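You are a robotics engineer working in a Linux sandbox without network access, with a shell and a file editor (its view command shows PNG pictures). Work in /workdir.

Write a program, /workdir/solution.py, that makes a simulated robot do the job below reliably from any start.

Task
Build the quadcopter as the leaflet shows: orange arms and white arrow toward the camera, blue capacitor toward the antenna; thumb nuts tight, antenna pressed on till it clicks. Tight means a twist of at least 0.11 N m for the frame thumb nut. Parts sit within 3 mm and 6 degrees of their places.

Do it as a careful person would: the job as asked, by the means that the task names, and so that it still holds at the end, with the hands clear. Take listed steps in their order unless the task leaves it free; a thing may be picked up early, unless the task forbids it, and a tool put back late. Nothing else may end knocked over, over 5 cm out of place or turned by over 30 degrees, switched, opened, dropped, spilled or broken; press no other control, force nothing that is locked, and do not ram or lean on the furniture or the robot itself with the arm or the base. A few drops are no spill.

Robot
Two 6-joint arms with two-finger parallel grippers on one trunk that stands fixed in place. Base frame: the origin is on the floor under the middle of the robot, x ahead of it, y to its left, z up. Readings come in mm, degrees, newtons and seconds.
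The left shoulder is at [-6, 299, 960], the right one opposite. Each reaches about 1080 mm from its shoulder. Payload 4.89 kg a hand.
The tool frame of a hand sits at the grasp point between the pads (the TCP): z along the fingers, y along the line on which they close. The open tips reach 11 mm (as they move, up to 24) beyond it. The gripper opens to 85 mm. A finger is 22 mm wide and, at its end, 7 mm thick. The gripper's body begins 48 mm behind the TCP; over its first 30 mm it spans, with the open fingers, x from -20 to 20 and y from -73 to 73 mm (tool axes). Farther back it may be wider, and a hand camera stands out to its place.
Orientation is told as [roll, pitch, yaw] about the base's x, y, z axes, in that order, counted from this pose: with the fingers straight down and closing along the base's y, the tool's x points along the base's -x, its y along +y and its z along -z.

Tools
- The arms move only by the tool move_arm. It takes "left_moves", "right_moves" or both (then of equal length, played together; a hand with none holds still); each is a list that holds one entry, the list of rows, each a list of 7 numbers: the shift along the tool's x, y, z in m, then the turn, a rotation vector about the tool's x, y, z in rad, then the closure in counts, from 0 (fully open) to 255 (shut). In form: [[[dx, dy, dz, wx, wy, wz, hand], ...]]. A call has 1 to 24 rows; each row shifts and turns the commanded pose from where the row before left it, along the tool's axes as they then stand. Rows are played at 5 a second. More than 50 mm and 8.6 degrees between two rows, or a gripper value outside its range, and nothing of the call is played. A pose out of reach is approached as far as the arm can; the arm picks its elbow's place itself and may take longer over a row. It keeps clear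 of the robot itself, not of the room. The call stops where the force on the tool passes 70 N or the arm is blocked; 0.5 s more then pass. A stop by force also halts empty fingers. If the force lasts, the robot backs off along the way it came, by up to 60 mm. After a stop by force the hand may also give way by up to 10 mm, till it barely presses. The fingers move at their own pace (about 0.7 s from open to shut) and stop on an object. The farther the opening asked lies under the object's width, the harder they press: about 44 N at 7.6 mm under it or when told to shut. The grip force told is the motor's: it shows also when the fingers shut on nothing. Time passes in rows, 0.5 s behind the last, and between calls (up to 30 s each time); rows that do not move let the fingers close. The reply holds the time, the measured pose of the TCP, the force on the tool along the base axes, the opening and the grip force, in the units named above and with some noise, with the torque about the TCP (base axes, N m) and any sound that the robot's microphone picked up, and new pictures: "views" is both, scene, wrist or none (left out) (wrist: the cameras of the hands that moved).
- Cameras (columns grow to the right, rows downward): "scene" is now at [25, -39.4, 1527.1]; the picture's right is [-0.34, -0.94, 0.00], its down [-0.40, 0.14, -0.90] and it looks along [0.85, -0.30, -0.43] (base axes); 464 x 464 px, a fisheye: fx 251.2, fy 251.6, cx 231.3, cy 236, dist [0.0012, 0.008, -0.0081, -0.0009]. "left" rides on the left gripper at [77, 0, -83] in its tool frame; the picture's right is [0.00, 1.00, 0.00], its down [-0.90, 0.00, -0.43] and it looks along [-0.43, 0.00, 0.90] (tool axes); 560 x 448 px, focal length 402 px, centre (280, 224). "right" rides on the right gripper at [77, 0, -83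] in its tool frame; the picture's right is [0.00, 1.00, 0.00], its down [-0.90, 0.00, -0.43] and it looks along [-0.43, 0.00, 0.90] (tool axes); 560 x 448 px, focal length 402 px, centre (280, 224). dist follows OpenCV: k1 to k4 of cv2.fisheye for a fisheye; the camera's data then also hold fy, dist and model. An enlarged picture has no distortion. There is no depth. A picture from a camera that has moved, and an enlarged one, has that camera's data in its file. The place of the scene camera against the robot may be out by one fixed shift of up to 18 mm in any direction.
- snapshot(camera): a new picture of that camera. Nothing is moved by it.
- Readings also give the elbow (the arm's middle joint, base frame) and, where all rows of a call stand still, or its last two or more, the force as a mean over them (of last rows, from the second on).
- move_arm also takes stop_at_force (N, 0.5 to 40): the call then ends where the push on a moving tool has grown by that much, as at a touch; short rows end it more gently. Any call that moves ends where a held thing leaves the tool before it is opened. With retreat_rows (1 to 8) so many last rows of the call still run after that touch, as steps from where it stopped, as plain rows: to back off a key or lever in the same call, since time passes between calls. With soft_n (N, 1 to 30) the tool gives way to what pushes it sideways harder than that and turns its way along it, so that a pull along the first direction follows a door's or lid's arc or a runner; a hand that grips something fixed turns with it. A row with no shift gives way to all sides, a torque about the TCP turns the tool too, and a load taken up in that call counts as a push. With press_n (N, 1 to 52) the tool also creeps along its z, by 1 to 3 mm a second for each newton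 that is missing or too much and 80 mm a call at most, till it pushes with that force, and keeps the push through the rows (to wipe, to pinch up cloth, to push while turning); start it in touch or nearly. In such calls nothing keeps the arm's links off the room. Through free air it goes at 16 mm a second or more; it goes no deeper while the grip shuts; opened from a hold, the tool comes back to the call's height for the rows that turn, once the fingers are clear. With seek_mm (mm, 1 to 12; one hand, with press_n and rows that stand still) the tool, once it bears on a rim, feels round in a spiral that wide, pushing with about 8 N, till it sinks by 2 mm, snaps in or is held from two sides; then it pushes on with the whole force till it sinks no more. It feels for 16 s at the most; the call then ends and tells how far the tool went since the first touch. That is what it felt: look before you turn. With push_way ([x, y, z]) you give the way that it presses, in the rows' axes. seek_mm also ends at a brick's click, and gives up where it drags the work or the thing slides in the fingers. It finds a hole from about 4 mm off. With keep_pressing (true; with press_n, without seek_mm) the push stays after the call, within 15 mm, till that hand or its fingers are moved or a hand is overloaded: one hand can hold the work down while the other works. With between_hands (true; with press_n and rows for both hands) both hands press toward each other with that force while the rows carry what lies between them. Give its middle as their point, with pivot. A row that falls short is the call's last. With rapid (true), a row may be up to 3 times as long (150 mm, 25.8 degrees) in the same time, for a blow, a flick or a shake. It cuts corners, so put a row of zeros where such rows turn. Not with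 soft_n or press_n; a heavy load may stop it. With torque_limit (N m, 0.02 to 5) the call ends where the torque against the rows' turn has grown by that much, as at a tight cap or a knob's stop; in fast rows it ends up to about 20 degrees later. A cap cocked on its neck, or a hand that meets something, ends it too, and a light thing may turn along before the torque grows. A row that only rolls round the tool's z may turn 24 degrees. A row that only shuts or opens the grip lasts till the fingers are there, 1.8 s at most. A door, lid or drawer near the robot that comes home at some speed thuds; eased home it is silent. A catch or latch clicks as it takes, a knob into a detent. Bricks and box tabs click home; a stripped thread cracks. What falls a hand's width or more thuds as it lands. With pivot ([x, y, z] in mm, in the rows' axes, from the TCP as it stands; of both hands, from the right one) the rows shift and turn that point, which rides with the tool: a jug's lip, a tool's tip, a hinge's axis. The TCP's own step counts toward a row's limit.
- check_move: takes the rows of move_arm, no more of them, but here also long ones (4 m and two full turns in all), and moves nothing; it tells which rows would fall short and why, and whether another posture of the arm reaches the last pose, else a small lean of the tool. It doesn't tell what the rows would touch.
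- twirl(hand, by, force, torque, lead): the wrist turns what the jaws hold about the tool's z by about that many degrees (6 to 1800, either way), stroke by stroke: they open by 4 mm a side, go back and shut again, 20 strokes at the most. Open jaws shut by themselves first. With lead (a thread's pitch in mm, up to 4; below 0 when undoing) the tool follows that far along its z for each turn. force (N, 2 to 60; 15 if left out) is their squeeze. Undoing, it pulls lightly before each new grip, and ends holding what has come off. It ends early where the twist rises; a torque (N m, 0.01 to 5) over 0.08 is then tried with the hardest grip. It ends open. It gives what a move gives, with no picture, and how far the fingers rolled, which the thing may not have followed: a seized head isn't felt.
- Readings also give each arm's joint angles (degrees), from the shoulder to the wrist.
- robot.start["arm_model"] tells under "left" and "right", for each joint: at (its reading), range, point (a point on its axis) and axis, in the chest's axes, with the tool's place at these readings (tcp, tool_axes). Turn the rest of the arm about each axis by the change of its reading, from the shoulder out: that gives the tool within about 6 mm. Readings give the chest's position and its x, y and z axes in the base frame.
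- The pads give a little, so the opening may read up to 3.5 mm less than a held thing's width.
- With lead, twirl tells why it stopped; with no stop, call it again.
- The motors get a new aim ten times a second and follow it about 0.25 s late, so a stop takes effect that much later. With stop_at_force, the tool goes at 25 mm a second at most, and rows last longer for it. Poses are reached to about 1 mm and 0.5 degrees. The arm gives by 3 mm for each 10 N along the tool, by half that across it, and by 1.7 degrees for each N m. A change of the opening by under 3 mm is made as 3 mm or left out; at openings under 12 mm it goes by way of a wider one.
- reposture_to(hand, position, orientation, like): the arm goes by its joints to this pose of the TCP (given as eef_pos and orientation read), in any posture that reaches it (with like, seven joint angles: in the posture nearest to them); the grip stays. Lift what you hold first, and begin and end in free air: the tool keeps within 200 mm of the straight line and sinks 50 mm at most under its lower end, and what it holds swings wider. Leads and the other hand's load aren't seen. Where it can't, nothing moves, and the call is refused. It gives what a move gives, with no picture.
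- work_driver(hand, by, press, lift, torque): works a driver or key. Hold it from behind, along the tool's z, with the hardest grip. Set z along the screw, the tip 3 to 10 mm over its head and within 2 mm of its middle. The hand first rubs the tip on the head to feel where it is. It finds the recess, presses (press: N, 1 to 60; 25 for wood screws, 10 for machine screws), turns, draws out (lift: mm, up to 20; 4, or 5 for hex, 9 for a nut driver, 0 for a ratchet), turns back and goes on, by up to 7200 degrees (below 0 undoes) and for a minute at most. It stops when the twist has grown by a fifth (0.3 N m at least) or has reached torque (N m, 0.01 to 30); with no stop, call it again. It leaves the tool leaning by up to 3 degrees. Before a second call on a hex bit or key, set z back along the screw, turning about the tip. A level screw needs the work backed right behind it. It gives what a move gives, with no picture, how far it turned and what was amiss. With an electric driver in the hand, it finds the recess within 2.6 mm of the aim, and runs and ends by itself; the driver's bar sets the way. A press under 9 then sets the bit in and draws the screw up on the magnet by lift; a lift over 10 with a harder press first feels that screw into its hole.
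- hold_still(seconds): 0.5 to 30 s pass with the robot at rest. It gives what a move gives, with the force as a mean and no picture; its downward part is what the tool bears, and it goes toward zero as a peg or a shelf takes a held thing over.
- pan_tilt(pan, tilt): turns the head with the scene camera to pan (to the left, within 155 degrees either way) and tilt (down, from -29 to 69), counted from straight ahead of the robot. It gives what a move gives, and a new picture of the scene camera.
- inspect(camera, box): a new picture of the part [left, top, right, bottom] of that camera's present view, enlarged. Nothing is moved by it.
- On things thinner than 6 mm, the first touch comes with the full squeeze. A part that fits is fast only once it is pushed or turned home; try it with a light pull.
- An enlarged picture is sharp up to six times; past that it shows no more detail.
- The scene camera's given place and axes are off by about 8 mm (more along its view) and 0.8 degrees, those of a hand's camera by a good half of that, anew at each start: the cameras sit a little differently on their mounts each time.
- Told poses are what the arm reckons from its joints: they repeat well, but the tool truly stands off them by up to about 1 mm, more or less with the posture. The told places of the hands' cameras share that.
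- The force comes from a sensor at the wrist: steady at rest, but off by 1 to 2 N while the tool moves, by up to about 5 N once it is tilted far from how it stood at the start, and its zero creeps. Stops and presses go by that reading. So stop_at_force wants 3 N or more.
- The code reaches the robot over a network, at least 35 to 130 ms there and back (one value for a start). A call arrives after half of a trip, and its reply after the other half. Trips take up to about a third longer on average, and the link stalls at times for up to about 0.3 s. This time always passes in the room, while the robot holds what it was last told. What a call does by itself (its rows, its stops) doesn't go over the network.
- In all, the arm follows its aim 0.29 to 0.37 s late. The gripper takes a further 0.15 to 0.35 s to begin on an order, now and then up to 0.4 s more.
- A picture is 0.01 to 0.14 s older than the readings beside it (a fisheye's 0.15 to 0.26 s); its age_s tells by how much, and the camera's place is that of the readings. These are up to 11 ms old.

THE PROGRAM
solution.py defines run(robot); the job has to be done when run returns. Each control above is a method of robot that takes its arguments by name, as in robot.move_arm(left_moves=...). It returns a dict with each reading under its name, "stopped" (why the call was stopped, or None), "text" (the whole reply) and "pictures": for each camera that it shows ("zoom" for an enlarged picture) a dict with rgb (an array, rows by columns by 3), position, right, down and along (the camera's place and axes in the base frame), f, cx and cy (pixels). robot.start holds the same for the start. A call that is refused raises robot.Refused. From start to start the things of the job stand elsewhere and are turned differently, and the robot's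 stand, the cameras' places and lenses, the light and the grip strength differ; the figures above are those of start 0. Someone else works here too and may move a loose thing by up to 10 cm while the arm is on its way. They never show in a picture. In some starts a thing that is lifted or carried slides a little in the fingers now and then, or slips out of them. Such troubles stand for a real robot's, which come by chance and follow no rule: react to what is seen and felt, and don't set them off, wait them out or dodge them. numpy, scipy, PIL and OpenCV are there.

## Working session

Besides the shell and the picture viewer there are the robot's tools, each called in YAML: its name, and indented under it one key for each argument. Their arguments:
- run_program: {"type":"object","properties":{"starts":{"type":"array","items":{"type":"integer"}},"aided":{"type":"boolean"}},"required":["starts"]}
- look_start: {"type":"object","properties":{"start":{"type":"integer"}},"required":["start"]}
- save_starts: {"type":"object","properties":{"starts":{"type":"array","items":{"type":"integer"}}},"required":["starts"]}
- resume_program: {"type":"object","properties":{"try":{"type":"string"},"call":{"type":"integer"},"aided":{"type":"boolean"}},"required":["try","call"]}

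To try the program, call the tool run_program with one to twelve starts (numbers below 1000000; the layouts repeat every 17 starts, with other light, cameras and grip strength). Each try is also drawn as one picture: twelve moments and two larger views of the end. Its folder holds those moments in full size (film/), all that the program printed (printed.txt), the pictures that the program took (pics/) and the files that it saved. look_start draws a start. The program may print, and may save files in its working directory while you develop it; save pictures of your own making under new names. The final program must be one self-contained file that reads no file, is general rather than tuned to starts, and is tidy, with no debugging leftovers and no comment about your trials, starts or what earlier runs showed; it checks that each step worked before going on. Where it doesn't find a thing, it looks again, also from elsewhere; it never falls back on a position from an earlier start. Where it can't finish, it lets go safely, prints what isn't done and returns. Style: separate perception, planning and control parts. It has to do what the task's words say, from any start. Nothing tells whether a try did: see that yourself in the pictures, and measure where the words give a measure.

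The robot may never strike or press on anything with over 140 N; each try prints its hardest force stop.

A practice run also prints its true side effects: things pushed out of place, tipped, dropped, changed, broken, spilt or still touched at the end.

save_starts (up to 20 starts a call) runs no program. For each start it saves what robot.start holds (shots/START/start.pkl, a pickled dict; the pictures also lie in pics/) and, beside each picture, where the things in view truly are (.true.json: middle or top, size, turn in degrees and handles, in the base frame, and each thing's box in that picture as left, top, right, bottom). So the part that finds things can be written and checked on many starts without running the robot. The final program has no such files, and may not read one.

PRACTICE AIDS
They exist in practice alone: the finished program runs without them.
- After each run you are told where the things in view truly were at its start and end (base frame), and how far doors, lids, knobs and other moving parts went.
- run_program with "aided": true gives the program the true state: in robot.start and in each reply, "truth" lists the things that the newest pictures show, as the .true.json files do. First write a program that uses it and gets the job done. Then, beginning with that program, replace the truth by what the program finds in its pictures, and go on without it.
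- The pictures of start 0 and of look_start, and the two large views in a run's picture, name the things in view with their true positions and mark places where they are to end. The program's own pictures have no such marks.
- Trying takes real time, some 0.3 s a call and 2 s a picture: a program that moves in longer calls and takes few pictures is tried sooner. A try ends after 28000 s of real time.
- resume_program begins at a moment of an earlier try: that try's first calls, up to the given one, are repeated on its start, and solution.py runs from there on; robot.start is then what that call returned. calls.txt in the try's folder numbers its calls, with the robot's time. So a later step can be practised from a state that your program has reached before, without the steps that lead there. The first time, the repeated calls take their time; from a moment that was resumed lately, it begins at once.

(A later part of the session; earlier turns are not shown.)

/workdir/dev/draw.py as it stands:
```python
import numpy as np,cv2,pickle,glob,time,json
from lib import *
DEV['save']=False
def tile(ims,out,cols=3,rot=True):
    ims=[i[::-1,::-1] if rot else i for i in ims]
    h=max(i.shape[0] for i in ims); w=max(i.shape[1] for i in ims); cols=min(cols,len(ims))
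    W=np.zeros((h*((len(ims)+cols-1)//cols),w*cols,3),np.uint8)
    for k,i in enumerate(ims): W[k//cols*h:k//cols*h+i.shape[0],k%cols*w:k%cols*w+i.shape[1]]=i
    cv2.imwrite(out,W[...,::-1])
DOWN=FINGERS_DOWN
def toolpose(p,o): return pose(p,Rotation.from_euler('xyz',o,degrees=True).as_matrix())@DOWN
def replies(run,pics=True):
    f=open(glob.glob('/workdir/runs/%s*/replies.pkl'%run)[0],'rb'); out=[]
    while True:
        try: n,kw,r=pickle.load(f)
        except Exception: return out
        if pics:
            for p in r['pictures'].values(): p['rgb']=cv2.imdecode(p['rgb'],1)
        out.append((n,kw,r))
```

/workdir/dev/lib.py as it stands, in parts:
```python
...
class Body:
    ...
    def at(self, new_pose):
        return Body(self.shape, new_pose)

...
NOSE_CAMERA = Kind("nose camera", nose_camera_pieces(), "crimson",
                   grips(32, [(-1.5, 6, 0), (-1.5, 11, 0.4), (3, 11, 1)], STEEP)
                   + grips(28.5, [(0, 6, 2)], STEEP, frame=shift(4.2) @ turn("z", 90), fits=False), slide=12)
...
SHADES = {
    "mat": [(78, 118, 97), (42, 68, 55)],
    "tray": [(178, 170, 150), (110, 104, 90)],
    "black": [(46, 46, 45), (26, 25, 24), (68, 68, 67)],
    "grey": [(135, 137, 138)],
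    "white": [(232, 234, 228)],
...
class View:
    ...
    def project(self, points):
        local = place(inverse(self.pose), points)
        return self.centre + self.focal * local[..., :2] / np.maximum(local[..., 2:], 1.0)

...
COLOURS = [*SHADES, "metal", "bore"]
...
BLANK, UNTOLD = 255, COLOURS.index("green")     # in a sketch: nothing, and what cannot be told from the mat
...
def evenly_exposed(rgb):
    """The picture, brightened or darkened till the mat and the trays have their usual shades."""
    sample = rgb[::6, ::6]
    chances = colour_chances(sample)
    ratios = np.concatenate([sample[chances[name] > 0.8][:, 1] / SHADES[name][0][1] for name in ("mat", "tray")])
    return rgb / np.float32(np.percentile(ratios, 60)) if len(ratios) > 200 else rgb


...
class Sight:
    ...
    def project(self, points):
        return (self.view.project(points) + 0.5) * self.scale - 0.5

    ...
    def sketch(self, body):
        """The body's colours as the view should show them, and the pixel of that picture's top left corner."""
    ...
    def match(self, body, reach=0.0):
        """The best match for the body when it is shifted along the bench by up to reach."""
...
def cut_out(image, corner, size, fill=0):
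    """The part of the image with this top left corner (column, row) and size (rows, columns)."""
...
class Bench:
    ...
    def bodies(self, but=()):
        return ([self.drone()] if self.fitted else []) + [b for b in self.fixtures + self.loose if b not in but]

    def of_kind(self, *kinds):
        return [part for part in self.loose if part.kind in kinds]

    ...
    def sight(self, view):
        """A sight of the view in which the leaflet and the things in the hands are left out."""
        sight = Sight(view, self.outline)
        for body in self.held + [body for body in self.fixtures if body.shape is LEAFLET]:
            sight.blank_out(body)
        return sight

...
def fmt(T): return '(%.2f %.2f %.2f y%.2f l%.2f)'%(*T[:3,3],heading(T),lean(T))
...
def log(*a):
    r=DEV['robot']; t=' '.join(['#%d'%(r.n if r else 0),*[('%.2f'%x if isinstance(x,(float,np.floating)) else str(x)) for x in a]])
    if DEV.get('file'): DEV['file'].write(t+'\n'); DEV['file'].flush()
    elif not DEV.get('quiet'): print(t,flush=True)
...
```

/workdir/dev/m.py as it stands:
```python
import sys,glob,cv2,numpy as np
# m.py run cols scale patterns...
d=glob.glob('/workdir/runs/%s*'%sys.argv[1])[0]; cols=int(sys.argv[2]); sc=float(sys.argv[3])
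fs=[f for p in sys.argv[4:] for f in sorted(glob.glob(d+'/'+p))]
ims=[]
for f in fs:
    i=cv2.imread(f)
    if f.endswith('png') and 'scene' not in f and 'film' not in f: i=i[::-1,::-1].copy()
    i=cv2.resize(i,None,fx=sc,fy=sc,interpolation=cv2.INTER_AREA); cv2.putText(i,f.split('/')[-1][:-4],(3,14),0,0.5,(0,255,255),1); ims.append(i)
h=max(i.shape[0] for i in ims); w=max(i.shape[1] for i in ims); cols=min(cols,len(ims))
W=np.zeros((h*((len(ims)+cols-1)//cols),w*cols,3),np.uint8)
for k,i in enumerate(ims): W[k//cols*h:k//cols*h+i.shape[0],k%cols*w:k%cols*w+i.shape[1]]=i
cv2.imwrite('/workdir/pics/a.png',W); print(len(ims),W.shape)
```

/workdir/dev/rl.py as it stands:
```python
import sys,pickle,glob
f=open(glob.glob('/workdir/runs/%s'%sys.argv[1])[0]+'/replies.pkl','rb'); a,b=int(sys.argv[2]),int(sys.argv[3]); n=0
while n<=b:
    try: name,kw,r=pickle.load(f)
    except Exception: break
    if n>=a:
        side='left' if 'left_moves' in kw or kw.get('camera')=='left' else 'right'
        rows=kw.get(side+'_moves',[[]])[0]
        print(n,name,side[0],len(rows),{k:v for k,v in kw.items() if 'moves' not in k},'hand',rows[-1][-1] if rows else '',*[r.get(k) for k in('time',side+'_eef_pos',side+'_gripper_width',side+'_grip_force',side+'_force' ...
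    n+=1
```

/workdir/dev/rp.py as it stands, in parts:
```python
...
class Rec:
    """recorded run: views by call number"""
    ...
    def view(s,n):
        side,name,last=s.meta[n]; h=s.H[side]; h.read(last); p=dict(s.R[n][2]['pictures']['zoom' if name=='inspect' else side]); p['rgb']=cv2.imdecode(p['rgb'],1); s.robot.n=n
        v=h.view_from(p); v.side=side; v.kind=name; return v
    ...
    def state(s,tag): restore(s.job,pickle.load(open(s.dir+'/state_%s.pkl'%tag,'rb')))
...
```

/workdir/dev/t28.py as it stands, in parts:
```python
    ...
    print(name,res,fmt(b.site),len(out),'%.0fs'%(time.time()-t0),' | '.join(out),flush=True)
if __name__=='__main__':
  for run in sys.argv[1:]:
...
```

run_program:
  starts: [4,1,7,0]

```text
start 4: the program ran to its end; ended at 1144 s after 679 calls; force stops 0; side effects: none; picture: runs/022_start4/film.png
truly, at the start (base frame, mm): bottom plate middle [853.0, -244.0, 767.0], turned 109.0 degrees; orange motor arm middle [743.0, -3.0, 769.0], turned -90.0 degrees; standoff middle [758.0, -485.0, 758.0], turned -61.0 degrees; orange motor arm middle [843.0, -3.0, 769.0], turned -90.0 degrees; standoff middle [996.0, -564.0, 754.0], turned -51.0 degrees; teal motor arm middle [793.0, -3.0, 769.0], turned -90.0 degrees; standoff middle [728.0, -655.0, 758.0], turned 111.0 degrees; teal motor arm middle [893.0, -3.0, 769.0], turned -90.0 degrees; standoff middle [692.0, -534.0, 754.0], turned -69.0 degrees; clamp plate middle [838.0, -718.0, 767.0], turned 43.0 degrees; speed controller board middle [838.0, -490.0, 749.0], turned -89.0 degrees; flight controller board middle [896.0, -495.0, 748.0], turned -89.0 degrees; nose camera middle [991.0, 106.0, 753.0], turned -109.0 degrees; top plate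 middle [822.0, -691.0, 755.0], turned 1.0 degrees; frame thumb nut middle [719.0, -474.0, 750.0], turned 112.0 degrees; frame thumb nut middle [745.0, -526.0, 750.0], turned -89.0 degrees
truly, at the end (base frame, mm): bottom plate middle [790.0, -308.0, 767.0], turned 90.0 degrees; orange motor arm middle [734.0, -234.0, 765.0], turned 135.0 degrees; orange motor arm middle [845.0, -233.0, 765.0], turned 45.0 degrees; teal motor arm middle [846.0, -368.0, 765.0], turned -45.0 degrees; standoff middle [769.0, -268.0, 772.0], turned 67.0 degrees; teal motor arm middle [735.0, -368.0, 765.0], turned -135.0 degrees; clamp plate middle [790.0, -300.0, 768.0], turned -90.0 degrees; speed controller board middle [790.0, -308.0, 766.0], turned 90.0 degrees; flight controller board middle [790.0, -300.0, 773.0], turned 90.0 degrees; nose camera middle [790.0, -234.0, 764.0], turned 90.0 degrees; top plate middle [790.0, -301.0, 788.0], turned -90.0 degrees; frame thumb nut middle [719.0, -475.0, 750.0], turned 111.0 degrees; frame thumb nut middle [744.0, -528.0, 750.0], turned -90.0 degrees; frame thumb nut middle [687.0, -676.0, 746.0], turned -26.0 degrees; frame thumb nut middle [740.0, -573.0, 750.0], turned -174.0 degrees; tail antenna middle [798.0, 129.0, 780.0], turned -94.0 degrees
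Trying again: the drone is not where it was.
Trying again: the drone is not where it was.
Trying again: the drone is not where it was.
Trying again: the drone is not where it was.
Trying again: the drone is not where it was.
Trying again: the drone is not where it was.
Trying again: the drone is not where it was.
Trying again: the drone is not where it was.
Stopped: dev limit. Not fitted: top plate, thumb nut, thumb nut, thumb nut, thumb nut, antenna

start 1: the program ran to its end; ended at 565 s after 266 calls; force stops 0; side effects: none; picture: runs/022_start1/film.png
truly, at the start (base frame, mm): bottom plate middle [928.0, -282.0, 767.0], turned 169.0 degrees; orange motor arm middle [841.0, -11.0, 769.0], turned -87.0 degrees; standoff middle [817.0, -439.0, 754.0], turned -145.0 degrees; orange motor arm middle [941.0, -6.0, 769.0], turned -87.0 degrees; standoff middle [784.0, -707.0, 754.0], turned -131.0 degrees; teal motor arm middle [891.0, -8.0, 769.0], turned -87.0 degrees; standoff middle [963.0, -585.0, 758.0], turned -26.0 degrees; teal motor arm middle [991.0, -3.0, 769.0], turned -87.0 degrees; standoff middle [826.0, -677.0, 758.0], turned -34.0 degrees; clamp plate middle [913.0, -709.0, 767.0], turned -141.0 degrees; speed controller board middle [935.0, -486.0, 749.0], turned -90.0 degrees; flight controller board middle [993.0, -493.0, 748.0], turned -90.0 degrees; nose camera middle [834.0, 94.0, 757.0], turned 144.0 degrees; top plate middle [916.0, -688.0, 755.0], turned 0.0 degrees; frame thumb nut middle [841.0, -475.0, 750.0], turned -90.0 degrees; frame thumb nut middle [898.0, -559.0, 750.0], turned -61.0 degrees
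truly, at the end (base frame, mm): bottom plate middle [880.0, -307.0, 767.0], turned 90.0 degrees; orange motor arm middle [937.0, -233.0, 765.0], turned 45.0 degrees; standoff middle [817.0, -439.0, 754.0], turned -145.0 degrees; orange motor arm middle [825.0, -233.0, 765.0], turned 135.0 degrees; teal motor arm middle [936.0, -367.0, 765.0], turned -45.0 degrees; teal motor arm middle [954.0, -5.0, 755.0], turned -114.0 degrees; standoff middle [826.0, -677.0, 758.0], turned -34.0 degrees; clamp plate middle [913.0, -709.0, 767.0], turned -141.0 degrees; speed controller board middle [935.0, -486.0, 749.0], turned -90.0 degrees; nose camera middle [833.0, 94.0, 757.0], turned 144.0 degrees; top plate middle [916.0, -688.0, 755.0], turned 0.0 degrees; frame thumb nut middle [841.0, -475.0, 750.0], turned -90.0 degrees; frame thumb nut middle [898.0, -559.0, 750.0], turned -61.0 degrees; frame thumb nut middle [934.0, -619.0, 750.0], turned -66.0 degrees; tail antenna middle [946.0, 124.0, 780.0], turned -87.0 degrees
Trying again: the teal motor arm does not look as it should.
Trying again: the teal motor arm does not look as it should.
Trying again: the teal motor arm does not look as it should.
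Trying again: the teal motor arm does not look as it should.
Trying again: there is no way to grip the teal motor arm.
Trying again: the teal motor arm does not look as it should.
Trying again: the teal motor arm does not look as it should.
Trying again: the teal motor arm does not look as it should.
Stopped: dev limit. Not fitted: teal motor arm, clamp plate, speed controller, flight controller, nose camera, standoff, standoff, standoff, standoff, top plate, thumb nut, thumb nut, thumb nut, thumb nut, antenna

start 7: the program ran to its end; ended at 750 s after 429 calls; force stops 0; side effects: none; picture: runs/022_start7/film.png
truly, at the start (base frame, mm): bottom plate middle [794.0, -189.0, 767.0], turned -152.0 degrees; orange motor arm middle [714.0, 91.0, 769.0], turned -87.0 degrees; standoff middle [736.0, -406.0, 758.0], turned -146.0 degrees; orange motor arm middle [814.0, 96.0, 769.0], turned -87.0 degrees; standoff middle [641.0, -597.0, 754.0], turned -178.0 degrees; teal motor arm middle [764.0, 94.0, 769.0], turned -87.0 degrees; standoff middle [804.0, -516.0, 758.0], turned 74.0 degrees; teal motor arm middle [864.0, 99.0, 769.0], turned -87.0 degrees; standoff middle [881.0, -566.0, 754.0], turned 178.0 degrees; clamp plate middle [641.0, -490.0, 760.0], turned -90.0 degrees; speed controller board middle [785.0, -386.0, 749.0], turned -90.0 degrees; flight controller board middle [843.0, -393.0, 748.0], turned -90.0 degrees; nose camera middle [726.0, 239.0, 757.0], turned -35.0 degrees; top plate middle [766.0, -588.0, 755.0], turned 0.0 degrees; frame thumb nut middle [715.0, -357.0, 750.0], turned -176.0 degrees; frame thumb nut middle [897.0, -425.0, 746.0], turned 57.0 degrees
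truly, at the end (base frame, mm): bottom plate middle [741.0, -183.0, 767.0], turned -91.0 degrees; orange motor arm middle [797.0, -257.0, 765.0], turned -45.0 degrees; orange motor arm middle [684.0, -257.0, 765.0], turned -135.0 degrees; standoff middle [641.0, -597.0, 754.0], turned -178.0 degrees; teal motor arm middle [685.0, -123.0, 765.0], turned 134.0 degrees; standoff middle [804.0, -516.0, 758.0], turned 74.0 degrees; teal motor arm middle [797.0, -123.0, 765.0], turned 45.0 degrees; standoff middle [881.0, -566.0, 754.0], turned 178.0 degrees; clamp plate middle [740.0, -190.0, 768.0], turned 89.0 degrees; speed controller board middle [785.0, -386.0, 749.0], turned -90.0 degrees; flight controller board middle [843.0, -393.0, 748.0], turned -90.0 degrees; nose camera middle [726.0, 239.0, 757.0], turned -35.0 degrees; top plate middle [766.0, -588.0, 755.0], turned 0.0 degrees; frame thumb nut middle [715.0, -357.0, 750.0], turned -176.0 degrees; frame thumb nut middle [897.0, -425.0, 746.0], turned 57.0 degrees; frame thumb nut middle [903.0, -505.0, 746.0], turned -178.0 degrees
Trying again: the drone is not where it was.
Trying again: the drone is not where it was.
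Trying again: the drone is not where it was.
Trying again: the drone is not where it was.
Trying again: the drone is not where it was.
Trying again: the drone is not where it was.
Trying again: the drone is not where it was.
Trying again: the drone is not where it was.
Stopped: dev limit. Not fitted: clamp plate, speed controller, flight controller, nose camera, standoff, standoff, standoff, standoff, top plate, thumb nut, thumb nut, thumb nut, thumb nut, antenna

start 0: the program ran to its end; ended at 470 s after 236 calls; force stops 0; side effects: none; picture: runs/022_start0/film.png
truly, at the start (base frame, mm): bottom plate middle [908.0, -248.0, 767.0], turned 100.0 degrees; orange motor arm middle [727.0, 145.0, 763.0], turned 55.0 degrees; standoff middle [761.0, -511.0, 758.0], turned 23.0 degrees; orange motor arm middle [883.0, -1.0, 769.0], turned -91.0 degrees; standoff middle [860.0, -616.0, 758.0], turned 143.0 degrees; teal motor arm middle [833.0, 0.0, 769.0], turned -91.0 degrees; standoff middle [736.0, -604.0, 754.0], turned 167.0 degrees; teal motor arm middle [933.0, -2.0, 769.0], turned -91.0 degrees; standoff middle [802.0, -575.0, 758.0], turned 1.0 degrees; clamp plate middle [781.0, -703.0, 770.0], turned -147.0 degrees; speed controller board middle [885.0, -487.0, 749.0], turned -90.0 degrees; nose camera middle [811.0, 126.0, 757.0], turned -91.0 degrees; top plate middle [866.0, -691.0, 755.0], turned -2.0 degrees; frame thumb nut middle [791.0, -475.0, 750.0], turned -90.0 degrees; frame thumb nut middle [897.0, -588.0, 750.0], turned 162.0 degrees; tail antenna middle [897.0, 129.0, 780.0], turned -91.0 degrees
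truly, at the end (base frame, mm): bottom plate middle [840.0, -297.0, 767.0], turned 91.0 degrees; orange motor arm middle [894.0, -222.0, 765.0], turned 46.0 degrees; standoff middle [761.0, -511.0, 758.0], turned 23.0 degrees; orange motor arm middle [783.0, -223.0, 765.0], turned 136.0 degrees; standoff middle [860.0, -616.0, 758.0], turned 143.0 degrees; teal motor arm middle [896.0, -356.0, 765.0], turned -44.0 degrees; standoff middle [736.0, -604.0, 754.0], turned 167.0 degrees; teal motor arm middle [901.0, 54.0, 757.0], turned -134.0 degrees; standoff middle [802.0, -575.0, 758.0], turned 1.0 degrees; clamp plate middle [781.0, -703.0, 770.0], turned -147.0 degrees; speed controller board middle [885.0, -487.0, 749.0], turned -90.0 degrees; nose camera middle [811.0, 126.0, 757.0], turned -91.0 degrees; top plate middle [866.0, -691.0, 755.0], turned -2.0 degrees; frame thumb nut middle [791.0, -475.0, 750.0], turned -90.0 degrees; frame thumb nut middle [897.0, -588.0, 750.0], turned 162.0 degrees; tail antenna middle [897.0, 129.0, 780.0], turned -91.0 degrees
Trying again: the teal motor arm does not look as it should.
Trying again: the teal motor arm does not look as it should.
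Trying again: the teal motor arm does not look as it should.
Trying again: the teal motor arm does not look as it should.
Trying again: the teal motor arm does not look as it should.
Trying again: the teal motor arm does not look as it should.
Trying again: the teal motor arm does not look as it should.
Trying again: the teal motor arm does not look as it should.
Stopped: dev limit. Not fitted: teal motor arm, clamp plate, speed controller, flight controller, nose camera, standoff, standoff, standoff, standoff, top plate, thumb nut, thumb nut, thumb nut, thumb nut, antenna
```

```bash
cd /workdir; cat > dev/lg.sh <<'E'
#!/bin/bash
# lg.sh run before after [pattern]
grep -v "cand\|calibrate" /workdir/runs/$1/log.txt | grep -m1 -B$2 -A$3 "${4:-TROUBLE}" | cut -c1-190
E
chmod +x dev/lg.sh; dev/lg.sh 022_start4 16 14; echo; dev/lg.sh 022_start7 16 14; echo; dev/lg.sh 022_start0 12 20;  echo; dev/lg.sh 022_start1 12 20
```

```text
#442  drone (790.71 -299.63 740.17 y90.22 l0.10) 0.80 742.17
#442  seated standoff [-0.07 -0.14 -0.06 | 0.31 0.77 0.18] 0.84 49.65
#442 === step 13 top plate
#442 plan top plate right True 1.18 (818.65 -693.62 754.11 y-0.49 l0.48) (790.66 -299.58 786.67 y-89.78 l0.10) grip [0.00 0.00 -20.59 | 0.00 0.00 0.00] 5.00
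#448      measure top plate free (819.13 -693.91 753.08 y-0.11 l0.10) 0.73 rest (820.03 -694.22 744.41 y1.16 l0.03) 0.13 213.75
#448      measure top plate free (819.13 -693.91 753.08 y-0.11 l0.10) 0.73 rest (820.03 -694.22 744.40 y1.16 l0.03) 0.13 213.75
#448 examined top plate (819.13 -693.91 753.08 y-0.11 l0.10) 0.73 1222.96
#451  down [-0.05 -0.08 5.36 | 0.03 -0.01 0.09] [0.3 0.2 0.2]
#452  shut 58.00 [-0.36 0.02 3.96 | 0.33 -0.11 0.09] [-0.1  0.2  2.4]
#454  held [-0.16 -0.03 -0.44 | 0.14 0.23 0.39] 0.96 635.50
#456  drone (790.24 -299.80 739.77 y89.95 l0.02) 0.73 594.32
#456  held [-0.04 -0.01 -0.21 | -0.24 0.01 -0.02] 0.96 581.40
#460  hover drone [-0.23 0.19 0.00 | 0.01 -0.00 -0.00] 0.67 92.17 part [-0.09 -0.08 0.23 | 0.04 -0.01 0.01] 0.97 484.34
#463    lined up 2 [-0.24 -0.38]
#466  insert top plate 0 True at 0.69 [0.14 -0.23 0.69 | 0.11 0.04 0.07] [-0.1 -0.2  0.6]
#469  drone (790.92 -300.26 740.00 y90.32 l0.01) 0.15 159.25
#469 TROUBLE the drone is not where it was
#473 plan top plate right True 0.33 (789.84 -300.15 786.97 y-89.98 l0.09) (790.07 -300.02 786.27 y-90.06 l0.03) grip [0.00 0.00 -16.69 | 0.00 0.00 0.00] 5.00
#479      measure top plate free (790.09 -300.22 787.03 y-90.00 l0.93) 0.95 rest (790.04 -301.57 739.80 y-89.85 l0.00) 0.55 62.62
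#479 examined top plate (790.09 -300.22 787.03 y-90.00 l0.93) 0.95 1061.08
#482  down [-0.01 -0.15 1.74 | -0.07 0.01 0.00] [0.1 0.6 0.1]
#483  shut 58.00 [-0.01 -0.04 1.44 | -0.17 0.01 0.00] [0.4 0.4 0.3]
#485  held [-0.31 0.07 0.06 | 0.78 -0.06 -0.28] 0.97 509.20
#487  drone (790.22 -299.46 739.77 y89.90 l0.02) 0.76 626.06
#487  held [0.05 0.14 -0.20 | 0.04 0.02 -0.03] 0.97 582.42
#491  hover drone [-0.86 -0.32 0.01 | 0.01 -0.00 0.34] 0.66 82.77 part [-0.03 -0.09 0.19 | 0.08 -0.01 0.01] 0.98 489.11
#492    lined up 0 [ 0.05 -0.31]
#495  insert top plate 0 True at 0.61 [0.13 0.54 0.61 | 0.04 0.06 0.07] [-0.5  0.2  1. ]
#498  drone (790.38 -300.40 740.00 y90.17 l0.01) 0.13 141.48
#498 TROUBLE the drone is not where it was
#502 plan top plate right True 0.33 (791.09 -300.43 786.89 y-89.70 l0.05) (790.55 -300.30 786.28 y-89.77 l0.02) grip [0.00 0.00 -16.69 | 0.00 0.00 0.00] 5.00

#204  drone (739.63 -190.33 740.11 y-90.19 l0.01) 0.70 333.34
#204  seated teal motor arm [0.08 0.05 0.52 | -0.25 0.49 -0.21] 0.96 161.54
#204 === step 5 clamp plate
#204 plan clamp plate right True 0.23 (644.12 -490.11 750.26 y-90.25 l17.09) (739.63 -190.33 756.11 y89.81 l0.01) grip [-13.00 0.00 -32.46 | 0.00 0.00 0.00] 5.00
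#211      measure clamp plate free (643.91 -490.30 749.14 y-89.92 l17.70) 0.94 rest (641.77 -491.84 739.85 y-92.98 l0.01) 0.19 100.86
#211      measure clamp plate free (643.91 -490.30 749.13 y-89.92 l17.68) 0.94 rest (641.77 -491.84 739.85 y-92.98 l0.01) 0.19 100.86
#211 examined clamp plate (643.91 -490.30 749.13 y-89.92 l17.68) 0.94 840.87
#213  down [-0.02 0.50 -0.45 | -0.22 -0.04 -0.04] [-1.4 -0.9 -0.3]
#214  shut 33.60 [-0.12 0.38 -0.39 | -0.22 -0.04 -0.04] [-1.3 -0.7  0. ]
#216  held [0.21 -0.06 -0.03 | -0.01 0.08 -0.19] 0.83 300.11
#219  drone (739.22 -190.21 740.07 y-90.16 l0.03) 0.83 422.32
#219  held [-0.14 0.16 0.08 | -0.08 -0.15 -0.15] 0.96 264.07
#223  hover drone [0.15 0.26 0.05 | -0.01 -0.01 -0.08] 0.88 107.05 part [0.17 0.07 -0.16 | -0.03 -0.21 0.13] 0.94 206.65
#225    lined up 1 [0.11 0.1 ]
#228  insert clamp plate 0 True at 0.44 [0.20 0.30 0.44 | 0.20 -0.07 -0.10] [-0.1 -0.4  0.8]
#231  drone (739.32 -190.45 740.24 y-90.23 l0.04) 0.42 178.13
#231 TROUBLE the drone is not where it was
#235 plan clamp plate right True 0.27 (739.18 -190.15 756.56 y89.66 l0.20) (739.49 -190.35 756.12 y89.76 l0.04) grip [-13.00 0.00 -32.46 | 0.00 0.00 0.00] 5.00
#241      measure clamp plate free (739.23 -190.17 756.11 y89.38 l0.76) 0.78 rest (739.97 -188.04 739.80 y89.89 l0.00) 0.36 62.70
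#241 examined clamp plate (739.23 -190.17 756.11 y89.38 l0.76) 0.78 301.79
#243  down [-0.37 -0.02 -0.26 | 0.22 -0.03 0.18] [ 0.1 -0.5  0.3]
#244  shut 33.60 [-0.37 -0.02 -0.46 | 0.22 -0.03 0.18] [ 0.1 -0.4  0.9]
#246  held [0.30 0.28 -0.17 | 0.50 -0.25 -0.18] 0.91 176.16
#248  drone (739.61 -190.13 740.12 y-90.31 l0.03) 0.84 421.62
#248  held [0.22 0.02 0.02 | -0.05 -0.22 -0.10] 0.94 258.31
#252  hover drone [0.27 0.10 0.05 | -0.00 -0.01 -0.02] 0.89 110.02 part [0.12 -0.10 -0.10 | 0.11 0.08 0.16] 0.88 197.30
#253    lined up 0 [-0.13 -0.3 ]
#256  insert clamp plate 0 True at 0.65 [-0.20 0.14 0.71 | 0.28 0.20 -0.08] [ 0.2 -0.7  0.2]
#259  drone (739.34 -190.11 740.16 y-90.34 l0.03) 0.44 188.43
#259 TROUBLE the drone is not where it was
#263 plan clamp plate right True 0.27 (739.56 -190.59 756.88 y89.59 l0.36) (739.71 -190.39 756.17 y89.67 l0.04) grip [-13.00 0.00 -32.46 | 0.00 0.00 0.00] 5.00

#147  drone (840.24 -289.49 740.07 y90.67 l0.01) 0.85 249.88
#147  held [0.08 0.09 0.03 | -0.01 0.12 0.01] 0.97 192.02
#151  hover drone [0.26 -0.23 0.01 | 0.01 -0.01 -0.14] 0.87 319.04 part [0.01 -0.07 -0.04 | -0.01 -0.05 0.03] 0.95 134.77
#152    lined up 0 [-0.27  0.23]
#155  insert teal motor arm 0 True at 0.42 [-0.00 0.05 0.69 | 0.09 0.31 0.17] [1.6 0.1 1. ]
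#158  drone (840.58 -289.31 740.06 y90.57 l0.02) 0.84 338.46
#158  seated teal motor arm [-0.07 0.03 -0.06 | 0.06 -0.61 0.14] 0.92 160.04
#158 === step 4 teal motor arm
#158 plan teal motor arm right False 7.64 (935.08 47.57 754.47 y-91.18 l0.30) (773.42 -131.00 741.92 y-30.00 l5.40) grip [-108.09 -5.35 -35.63 | -15.69 -9.06 -119.20] 5.00
#164      measure teal motor arm free (934.33 48.19 755.28 y-90.86 l0.28) 0.47 rest (934.31 48.18 755.30 y-90.88 l0.18) 0.47 368.46
#164      measure teal motor arm free (934.33 48.18 755.28 y-90.86 l0.32) 0.47 rest (934.31 48.17 755.30 y-90.88 l0.18) 0.47 368.46
#164 examined teal motor arm (934.31 48.18 755.30 y-90.88 l0.18) 0.47 368.46
#164 TROUBLE the teal motor arm does not look as it should
#168      measure teal motor arm free (930.96 90.83 759.55 y-134.43 l2.11) 0.37 rest (932.19 92.99 754.83 y-134.95 l0.10) 0.34 96.00
#168    new teal motor arm (929.68 96.57 755.00 y-132.00 l0.00) (932.19 92.99 754.83 y-134.95 l0.10) 0.34 96.00
#168 plan teal motor arm right True 2.56 (929.68 96.57 755.00 y-132.00 l0.00) (819.91 -321.52 751.06 y-134.43 l0.02) grip [-54.36 0.00 -22.30 | 0.00 15.00 0.00] 5.00
#174      measure antenna free (897.15 128.81 743.85 y1.85 l0.38) 0.94 rest (897.37 128.62 744.01 y2.31 l0.10) 0.93 167.44
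#174      measure teal motor arm free (926.88 98.50 761.98 y-133.66 l37.03) 0.39 rest (932.01 93.30 756.78 y-132.49 l0.97) 0.25 202.90
#174      measure teal motor arm free (931.16 95.74 751.78 y-134.78 l3.77) 0.34 rest (931.12 95.80 752.01 y-134.62 l2.10) 0.38 299.96
#174 examined teal motor arm (926.88 98.50 761.98 y-133.66 l37.03) 0.39 321.51
#174 TROUBLE the teal motor arm does not look as it should
#178      measure teal motor arm free (928.98 95.97 759.21 y-135.33 l2.32) 0.46 rest (930.18 95.28 754.67 y-135.26 l0.19) 0.41 114.00
#178    new teal motor arm (928.10 96.19 755.00 y-133.50 l0.00) (930.18 95.28 754.67 y-135.26 l0.19) 0.41 114.00
#178 plan teal motor arm right True 2.55 (930.18 95.28 754.67 y-135.26 l0.19) (819.91 -321.52 751.06 y-134.43 l0.02) grip [-54.36 0.00 -22.30 | 0.00 15.00 0.00] 5.00
#184      measure antenna free (897.02 128.83 744.48 y2.21 l0.46) 0.95 rest (897.21 128.66 744.14 y1.43 l0.11) 0.93 160.18
#184      measure teal motor arm free (931.45 95.18 751.08 y-134.65 l10.20) 0.39 rest (931.16 96.30 746.28 y-134.46 l5.21) 0.26 206.81
#184      measure teal motor arm free (931.07 95.61 752.21 y-134.24 l3.37) 0.45 rest (930.84 95.79 752.85 y-134.41 l1.20) 0.41 328.92
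#184 examined teal motor arm (930.84 95.79 752.85 y-134.41 l1.20) 0.41 328.92
#184 TROUBLE the teal motor arm does not look as it should
#188      measure teal motor arm free (927.43 95.74 761.20 y-134.00 l7.36) 0.47 rest (926.26 97.74 756.85 y-132.43 l1.00) 0.44 123.00
#188    new teal motor arm (930.45 94.76 755.00 y-135.00 l0.00) (926.26 97.74 756.85 y-132.43 l1.00) 0.44 123.00
#188 plan teal motor arm right True 2.42 (926.26 97.74 756.85 y-132.43 l1.00) (819.91 -321.52 751.06 y-134.43 l0.02) grip [-54.36 0.00 -22.30 | 0.00 15.00 0.00] 5.00
#191    doubtful nose camera (812.61 128.84 743.91 y-90.59 l0.01) 1.00 0.50 0.15

#180  drone (880.17 -300.36 740.04 y89.74 l0.01) 0.82 323.36
#180  held [0.10 0.10 0.11 | -0.05 -0.13 -0.03] 0.92 167.87
#184  hover drone [-0.06 -0.08 0.02 | 0.00 -0.01 -0.09] 0.83 362.21 part [0.06 -0.18 -0.05 | -0.01 -0.08 0.12] 0.97 139.91
#185    lined up 0 [0.38 0.18]
#188  insert teal motor arm 0 True at 1.24 [-0.36 -0.86 1.46 | 0.27 0.24 0.05] [0.5 0.4 1.8]
#191  drone (880.50 -300.64 740.02 y89.49 l0.00) 0.87 406.01
#191  seated teal motor arm [-0.11 -0.22 -0.63 | -0.04 -0.21 0.06] 0.90 147.34
#191 === step 4 teal motor arm
#191 plan teal motor arm right False 9.17 (987.29 45.51 755.83 y-86.82 l0.42) (791.00 -113.42 741.92 y-60.00 l5.40) grip [-110.97 -10.34 -34.69 | -31.29 -18.07 -116.78] 5.00
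#197      measure teal motor arm free (988.29 46.07 754.45 y-86.57 l0.69) 0.47 rest (987.95 45.75 754.83 y-87.01 l0.04) 0.47 349.02
#197      measure teal motor arm free (988.29 46.08 754.44 y-86.57 l0.68) 0.47 rest (987.95 45.75 754.83 y-87.01 l0.04) 0.47 349.01
#197 examined teal motor arm (987.95 45.75 754.83 y-87.01 l0.04) 0.47 349.02
#197 TROUBLE the teal motor arm does not look as it should
#201      measure teal motor arm free (959.83 40.21 755.88 y-112.82 l3.73) 0.40 rest (957.05 41.27 755.02 y-111.36 l0.01) 0.41 117.00
#201    new teal motor arm (960.80 40.52 745.92 y-112.50 l5.40) (957.05 41.27 755.02 y-111.36 l0.01) 0.41 117.00
#201 plan teal motor arm right True 3.27 (957.05 41.27 755.02 y-111.36 l0.01) (859.21 -332.46 751.02 y-135.51 l0.00) grip [-60.29 0.00 -21.29 | 0.00 30.00 0.00] 5.00
#204    doubtful nose camera (836.44 90.26 743.80 y144.32 l0.02) 1.00 0.43 0.19
#204    doubtful teal motor arm (957.05 41.27 755.02 y-111.36 l0.01) 1.00 0.57 0.26
#204      measure teal motor arm free (964.64 40.52 737.02 y-116.48 l16.85) 0.34 rest (965.34 43.35 750.31 y-115.30 l3.03) 0.33 134.55
#204    new teal motor arm (962.81 44.25 745.92 y-112.50 l5.40) (965.34 43.35 750.31 y-115.30 l3.03) 0.33 134.55
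#204      measure standoff free (849.52 99.18 749.51 y-123.21 l88.79) 1.00 rest (849.57 99.22 749.50 y-125.69 l90.00) 1.00 31.74
#204    new standoff (848.69 98.59 749.50 y-121.50 l90.00) (849.57 99.22 749.50 y-125.69 l90.00) 1.00 31.74
#207      measure teal motor arm free (965.74 41.70 742.99 y-115.93 l16.98) 0.26 rest (968.67 40.16 742.61 y-116.62 l7.17) 0.22 160.37
#207      measure teal motor arm free (963.79 43.38 747.82 y-114.65 l10.88) 0.20 rest (966.05 42.20 745.98 y-114.62 l5.33) 0.33 260.00
#207 examined teal motor arm (966.05 42.20 745.98 y-114.62 l5.33) 0.33 260.00
#207 TROUBLE the teal motor arm does not look as it should
#211    doubtful standoff (849.57 99.22 749.50 y-125.69 l90.00) 1.00 0.15 0.04
#211      measure teal motor arm free (960.89 45.38 752.28 y-112.98 l17.23) 0.60 rest (962.14 44.39 753.15 y-112.93 l1.01) 0.33 93.00
#211    new teal motor arm (964.80 43.17 745.92 y-114.00 l5.40) (960.89 45.38 752.28 y-112.98 l17.23) 0.60 171.00
#211 plan teal motor arm right False 9.03 (960.89 45.38 752.28 y-112.98 l17.23) (791.00 -113.42 741.92 y-60.00 l5.40) grip [-110.97 -10.34 -34.69 | -31.29 -18.07 -116.78] 5.00
#214    doubtful standoff (849.57 99.22 749.50 y-125.69 l90.00) 0.55 0.10 0.07
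#217      measure teal motor arm free (959.31 45.62 754.46 y-111.36 l19.85) 0.47 rest (964.49 43.16 751.91 y-113.82 l1.69) 0.24 178.48
#217      measure teal motor arm free (959.29 45.46 754.45 y-111.53 l18.31) 0.47 rest (962.41 44.37 753.24 y-112.45 l0.92) 0.31 232.66
```

```bash
cd /workdir; ls runs/022_start0/pics | sed -n '38,60p' | tr '\n' ' '; python3 dev/rl.py 022_start0 158 169 | cut -c1-200; python3 dev/m.py 022_start0 3 0.9 'pics/16[0-9]_*' 'o0164*' 'o0174*'
```

```text
044_zoom.png 047_zoom.json 047_zoom.png 049_zoom.json 049_zoom.png 053_zoom.json 053_zoom.png 056_zoom.json 056_zoom.png 058_zoom.json 058_zoom.png 061_zoom.json 061_zoom.png 063_zoom.json 063_zoom.png 066_zoom.json 066_zoom.png 068_zoom.json 068_zoom.png 071_zoom.json 071_zoom.png 076_right.json 076_right.png 158 inspect r 0 {'camera': 'right', 'box': [0, 0, 560, 448]} hand  None None None None None None 
159 move_arm r 14 {} hand 203 319.1 [903.8, -16.3, 858.9] 17.2 0.0 [0.2, 0.2, -0.5] None 
160 move_arm r 1 {} hand 0 321.0 [904.0, -16.6, 858.7] 85.2 0.1 [0.3, 0.0, -0.4] None 
161 snapshot r 0 {'camera': 'right'} hand  None None None None None None 
162 inspect r 0 {'camera': 'right', 'box': [88, 63, 438, 343]} hand  None None None None None None 
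163 move_arm r 8 {} hand 0 323.6 [927.8, -60.7, 845.1] 85.2 0.0 [-0.1, 0.1, -0.3] None 
164 inspect r 0 {'camera': 'right', 'box': [218, 96, 532, 348]} hand  None None None None None None 
165 move_arm r 7 {} hand 0 326.6 [927.7, -60.6, 845.0] 85.2 0.1 [-0.2, 0.7, -0.4] None 
166 move_arm r 1 {} hand 0 327.5 [927.6, -60.6, 845.0] 85.2 0.0 [-0.1, 0.4, -0.2] None 
167 move_arm r 9 {} hand 0 330.0 [878.2, -82.0, 927.5] 85.2 0.0 [0.3, 1.0, -0.2] None 
168 snapshot r 0 {'camera': 'right'} hand  None None None None None None 
169 move_arm r 24 {} hand 0 336.9 [854.9, 89.5, 847.3] 85.2 0.0 [0.7, 0.2, -0.2] None Traceback (most recent call last):
  File "/workdir/dev/m.py", line 9, in <module>
    i=cv2.resize(i,None,fx=sc,fy=sc,interpolation=cv2.INTER_AREA); cv2.putText(i,f.split('/')[-1][:-4],(3,14),0,0.5,(0,255,255),1); ims.append(i)
cv2.error: OpenCV(4.12.0) /io/opencv/modules/imgproc/src/resize.cpp:4208: error: (-215:Assertion failed) !ssize.empty() in function 'resize'
```

```bash
cd /workdir; ls runs/022_start0/pics | grep png | tr '\n' ' ' | cut -c 600-1500; python3 dev/m.py 022_start0 3 0.9 'o0164*' 'o0174*' 'pics/198*png' 'pics/20[0-5]*png'
```

```text
38_zoom.png 140_zoom.png 146_zoom.png 148_zoom.png 152_zoom.png 160_zoom.png 163_right.png 164_zoom.png 167_zoom.png 172_zoom.png 175_zoom.png 179_zoom.png 187_zoom.png 190_right.png 191_zoom.png 193_zoom.png 197_right.png 201_right.png 202_zoom.png 204_zoom.png 208_right.png 212_right.png 213_zoom.png 215_zoom.png 219_right.png 223_right.png 224_zoom.png 226_zoom.png 230_right.png 234_right.png 235_zoom.png 237_zoom.png 241_right.png 245_right.png 246_zoom.png 248_zoom.png 252_right.png 255_right.png 256_zoom.png 259_zoom.png 263_right.png 266_right.png 267_zoom.png 269_zoom.png 
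7 (1209, 1512, 3)
```

View /workdir/pics/a.png

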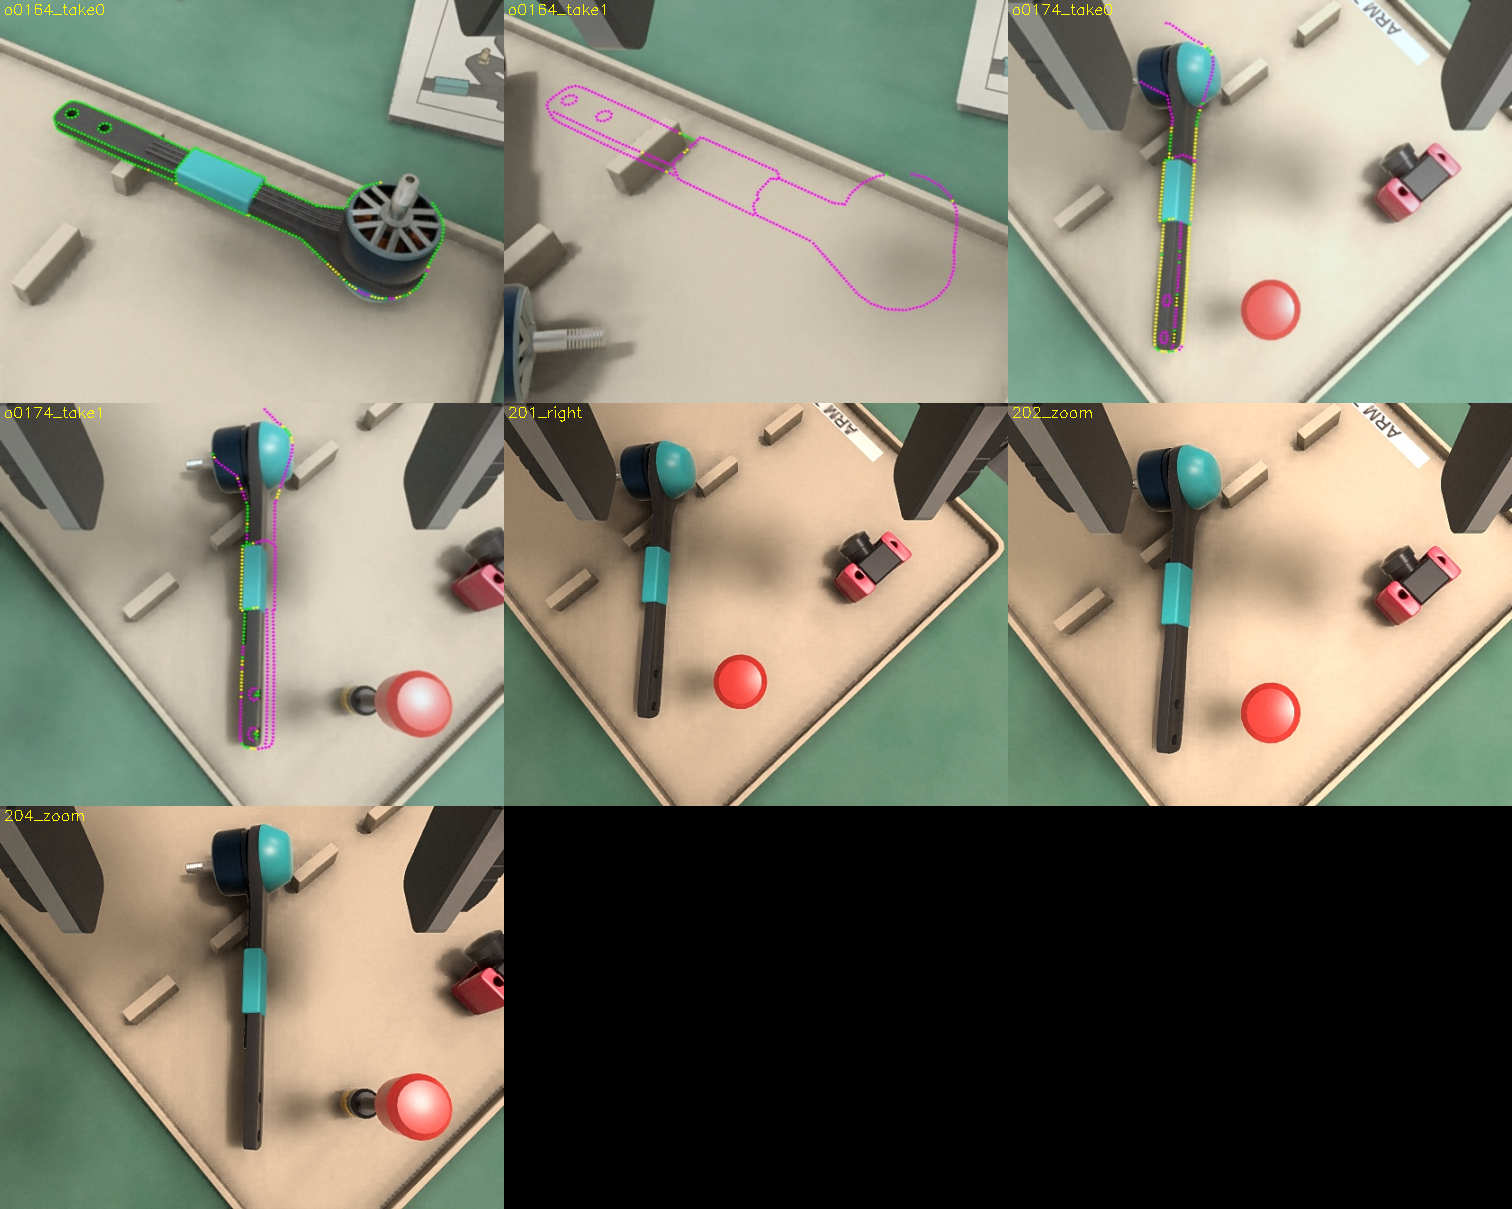

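```bash
cd /workdir; python3 - <<'E'
import cv2,numpy as np,glob
fs=sorted(glob.glob('runs/022_start1/o0197*'))+sorted(glob.glob('runs/022_start1/o0217*'))+glob.glob('runs/022_start4/o0469_drone*')+glob.glob('runs/022_start7/o0231_drone*')
ims=[cv2.imread(f) for f in fs]; print(fs)
cv2.imwrite('pics/a.png',np.vstack([np.hstack(ims[:3]),np.hstack(ims[3:6])]))
E
```

```text
['runs/022_start1/o0197_take0.jpg', 'runs/022_start1/o0197_take1.jpg', 'runs/022_start1/o0217_take0.jpg', 'runs/022_start1/o0217_take1.jpg', 'runs/022_start4/o0469_drone0.jpg', 'runs/022_start7/o0231_drone0.jpg']
```

View /workdir/pics/a.png

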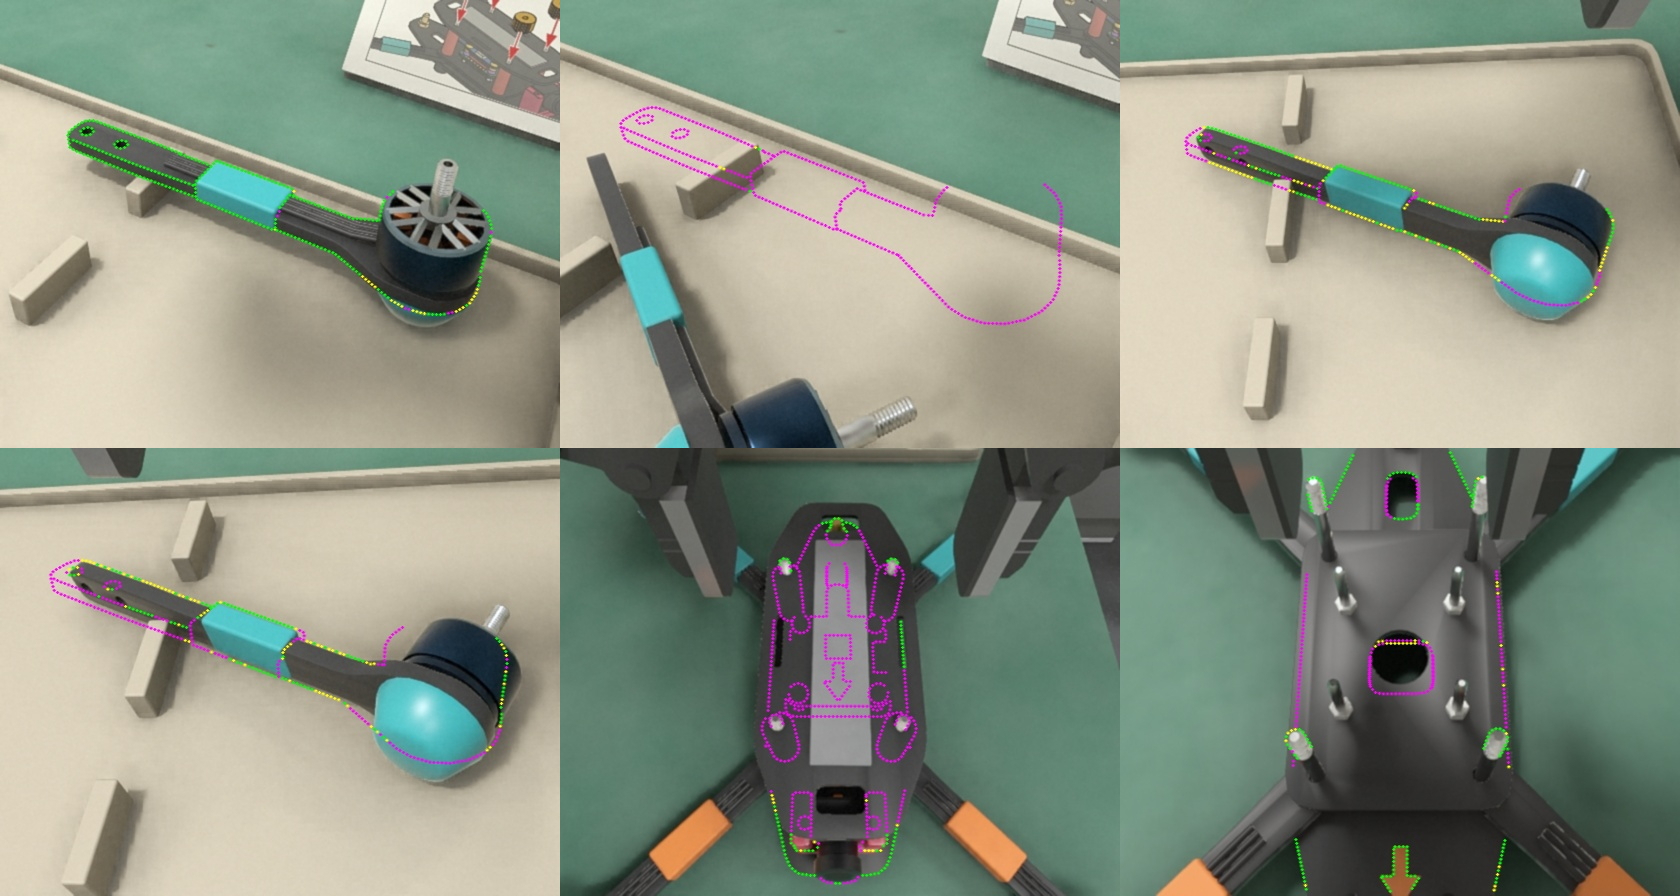

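```bash
cd /workdir; cat > dev/t30.py <<'E'
from rp import *
PAL={**{k:v[0] for k,v in SHADES.items()},'metal':(255,255,255),'bore':(0,0,0)}
def panel(s,bodies,box=None):
    rgb=cv2.resize(s.view.rgb,s.clear.shape[::-1],interpolation=cv2.INTER_AREA); ev=np.clip(evenly_exposed(rgb),0,255)
    names=list(SHADES); lab=np.array([PAL[n] for n in names])[np.argmax([s.chances[n]+1e-3*(n in('mat','gold','white')) for n in names],0)]
    sk=np.full(lab.shape,128)
    for b in bodies:
        c,corner=s.sketch(b); c=cut_out(c,-corner,s.clear.shape,BLANK); m=c!=BLANK; sk[m]=np.array([PAL[n] for n in COLOURS])[c[m]]
    x,y=s.project(bodies[0].centre).astype(int); R=box or 45
    return [cv2.resize(cut_out3(i.astype(np.uint8),x-R,y-R,2*R),(300,300),interpolation=cv2.INTER_NEAREST) for i in (ev,lab,sk)]
def cut_out3(i,x,y,n): return np.dstack([cut_out(i[...,k],np.array([x,y]),(n,n)) for k in range(3)])
if __name__=='__main__':
  ims=[]
  for run,n,st in (('022_start1',204,4),('022_start0',191,4),('022_start0',161,4)):
    r=Rec(run,n); r.state(st); v=r.view(n); s=r.b.sight(v); p=r.b.of_kind(NOSE_CAMERA)[0]; m=s.match(p,4); print(fmt(p.pose),fmt(m.pose),m.in_sight,m.agreement,m.bare,m.key)
    ims+=panel(s,[p.at(m.pose)])
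  tile(ims,'pics/a.png',3)
E
python3 dev/t30.py
```

```text
(836.44 90.26 743.80 y144.32 l0.02) (836.66 90.88 743.80 y144.32 l0.02) 1.0 0.42900115 0.19021283 0.15184522
(812.61 128.84 743.91 y-90.59 l0.01) (811.65 129.72 743.91 y-90.59 l0.01) 1.0 0.501253 0.15468483 0.27050894
(812.61 128.84 743.91 y-90.59 l0.01) (812.24 123.73 743.91 y-90.59 l0.01) 0.0 0.0 0.0 0.0
```

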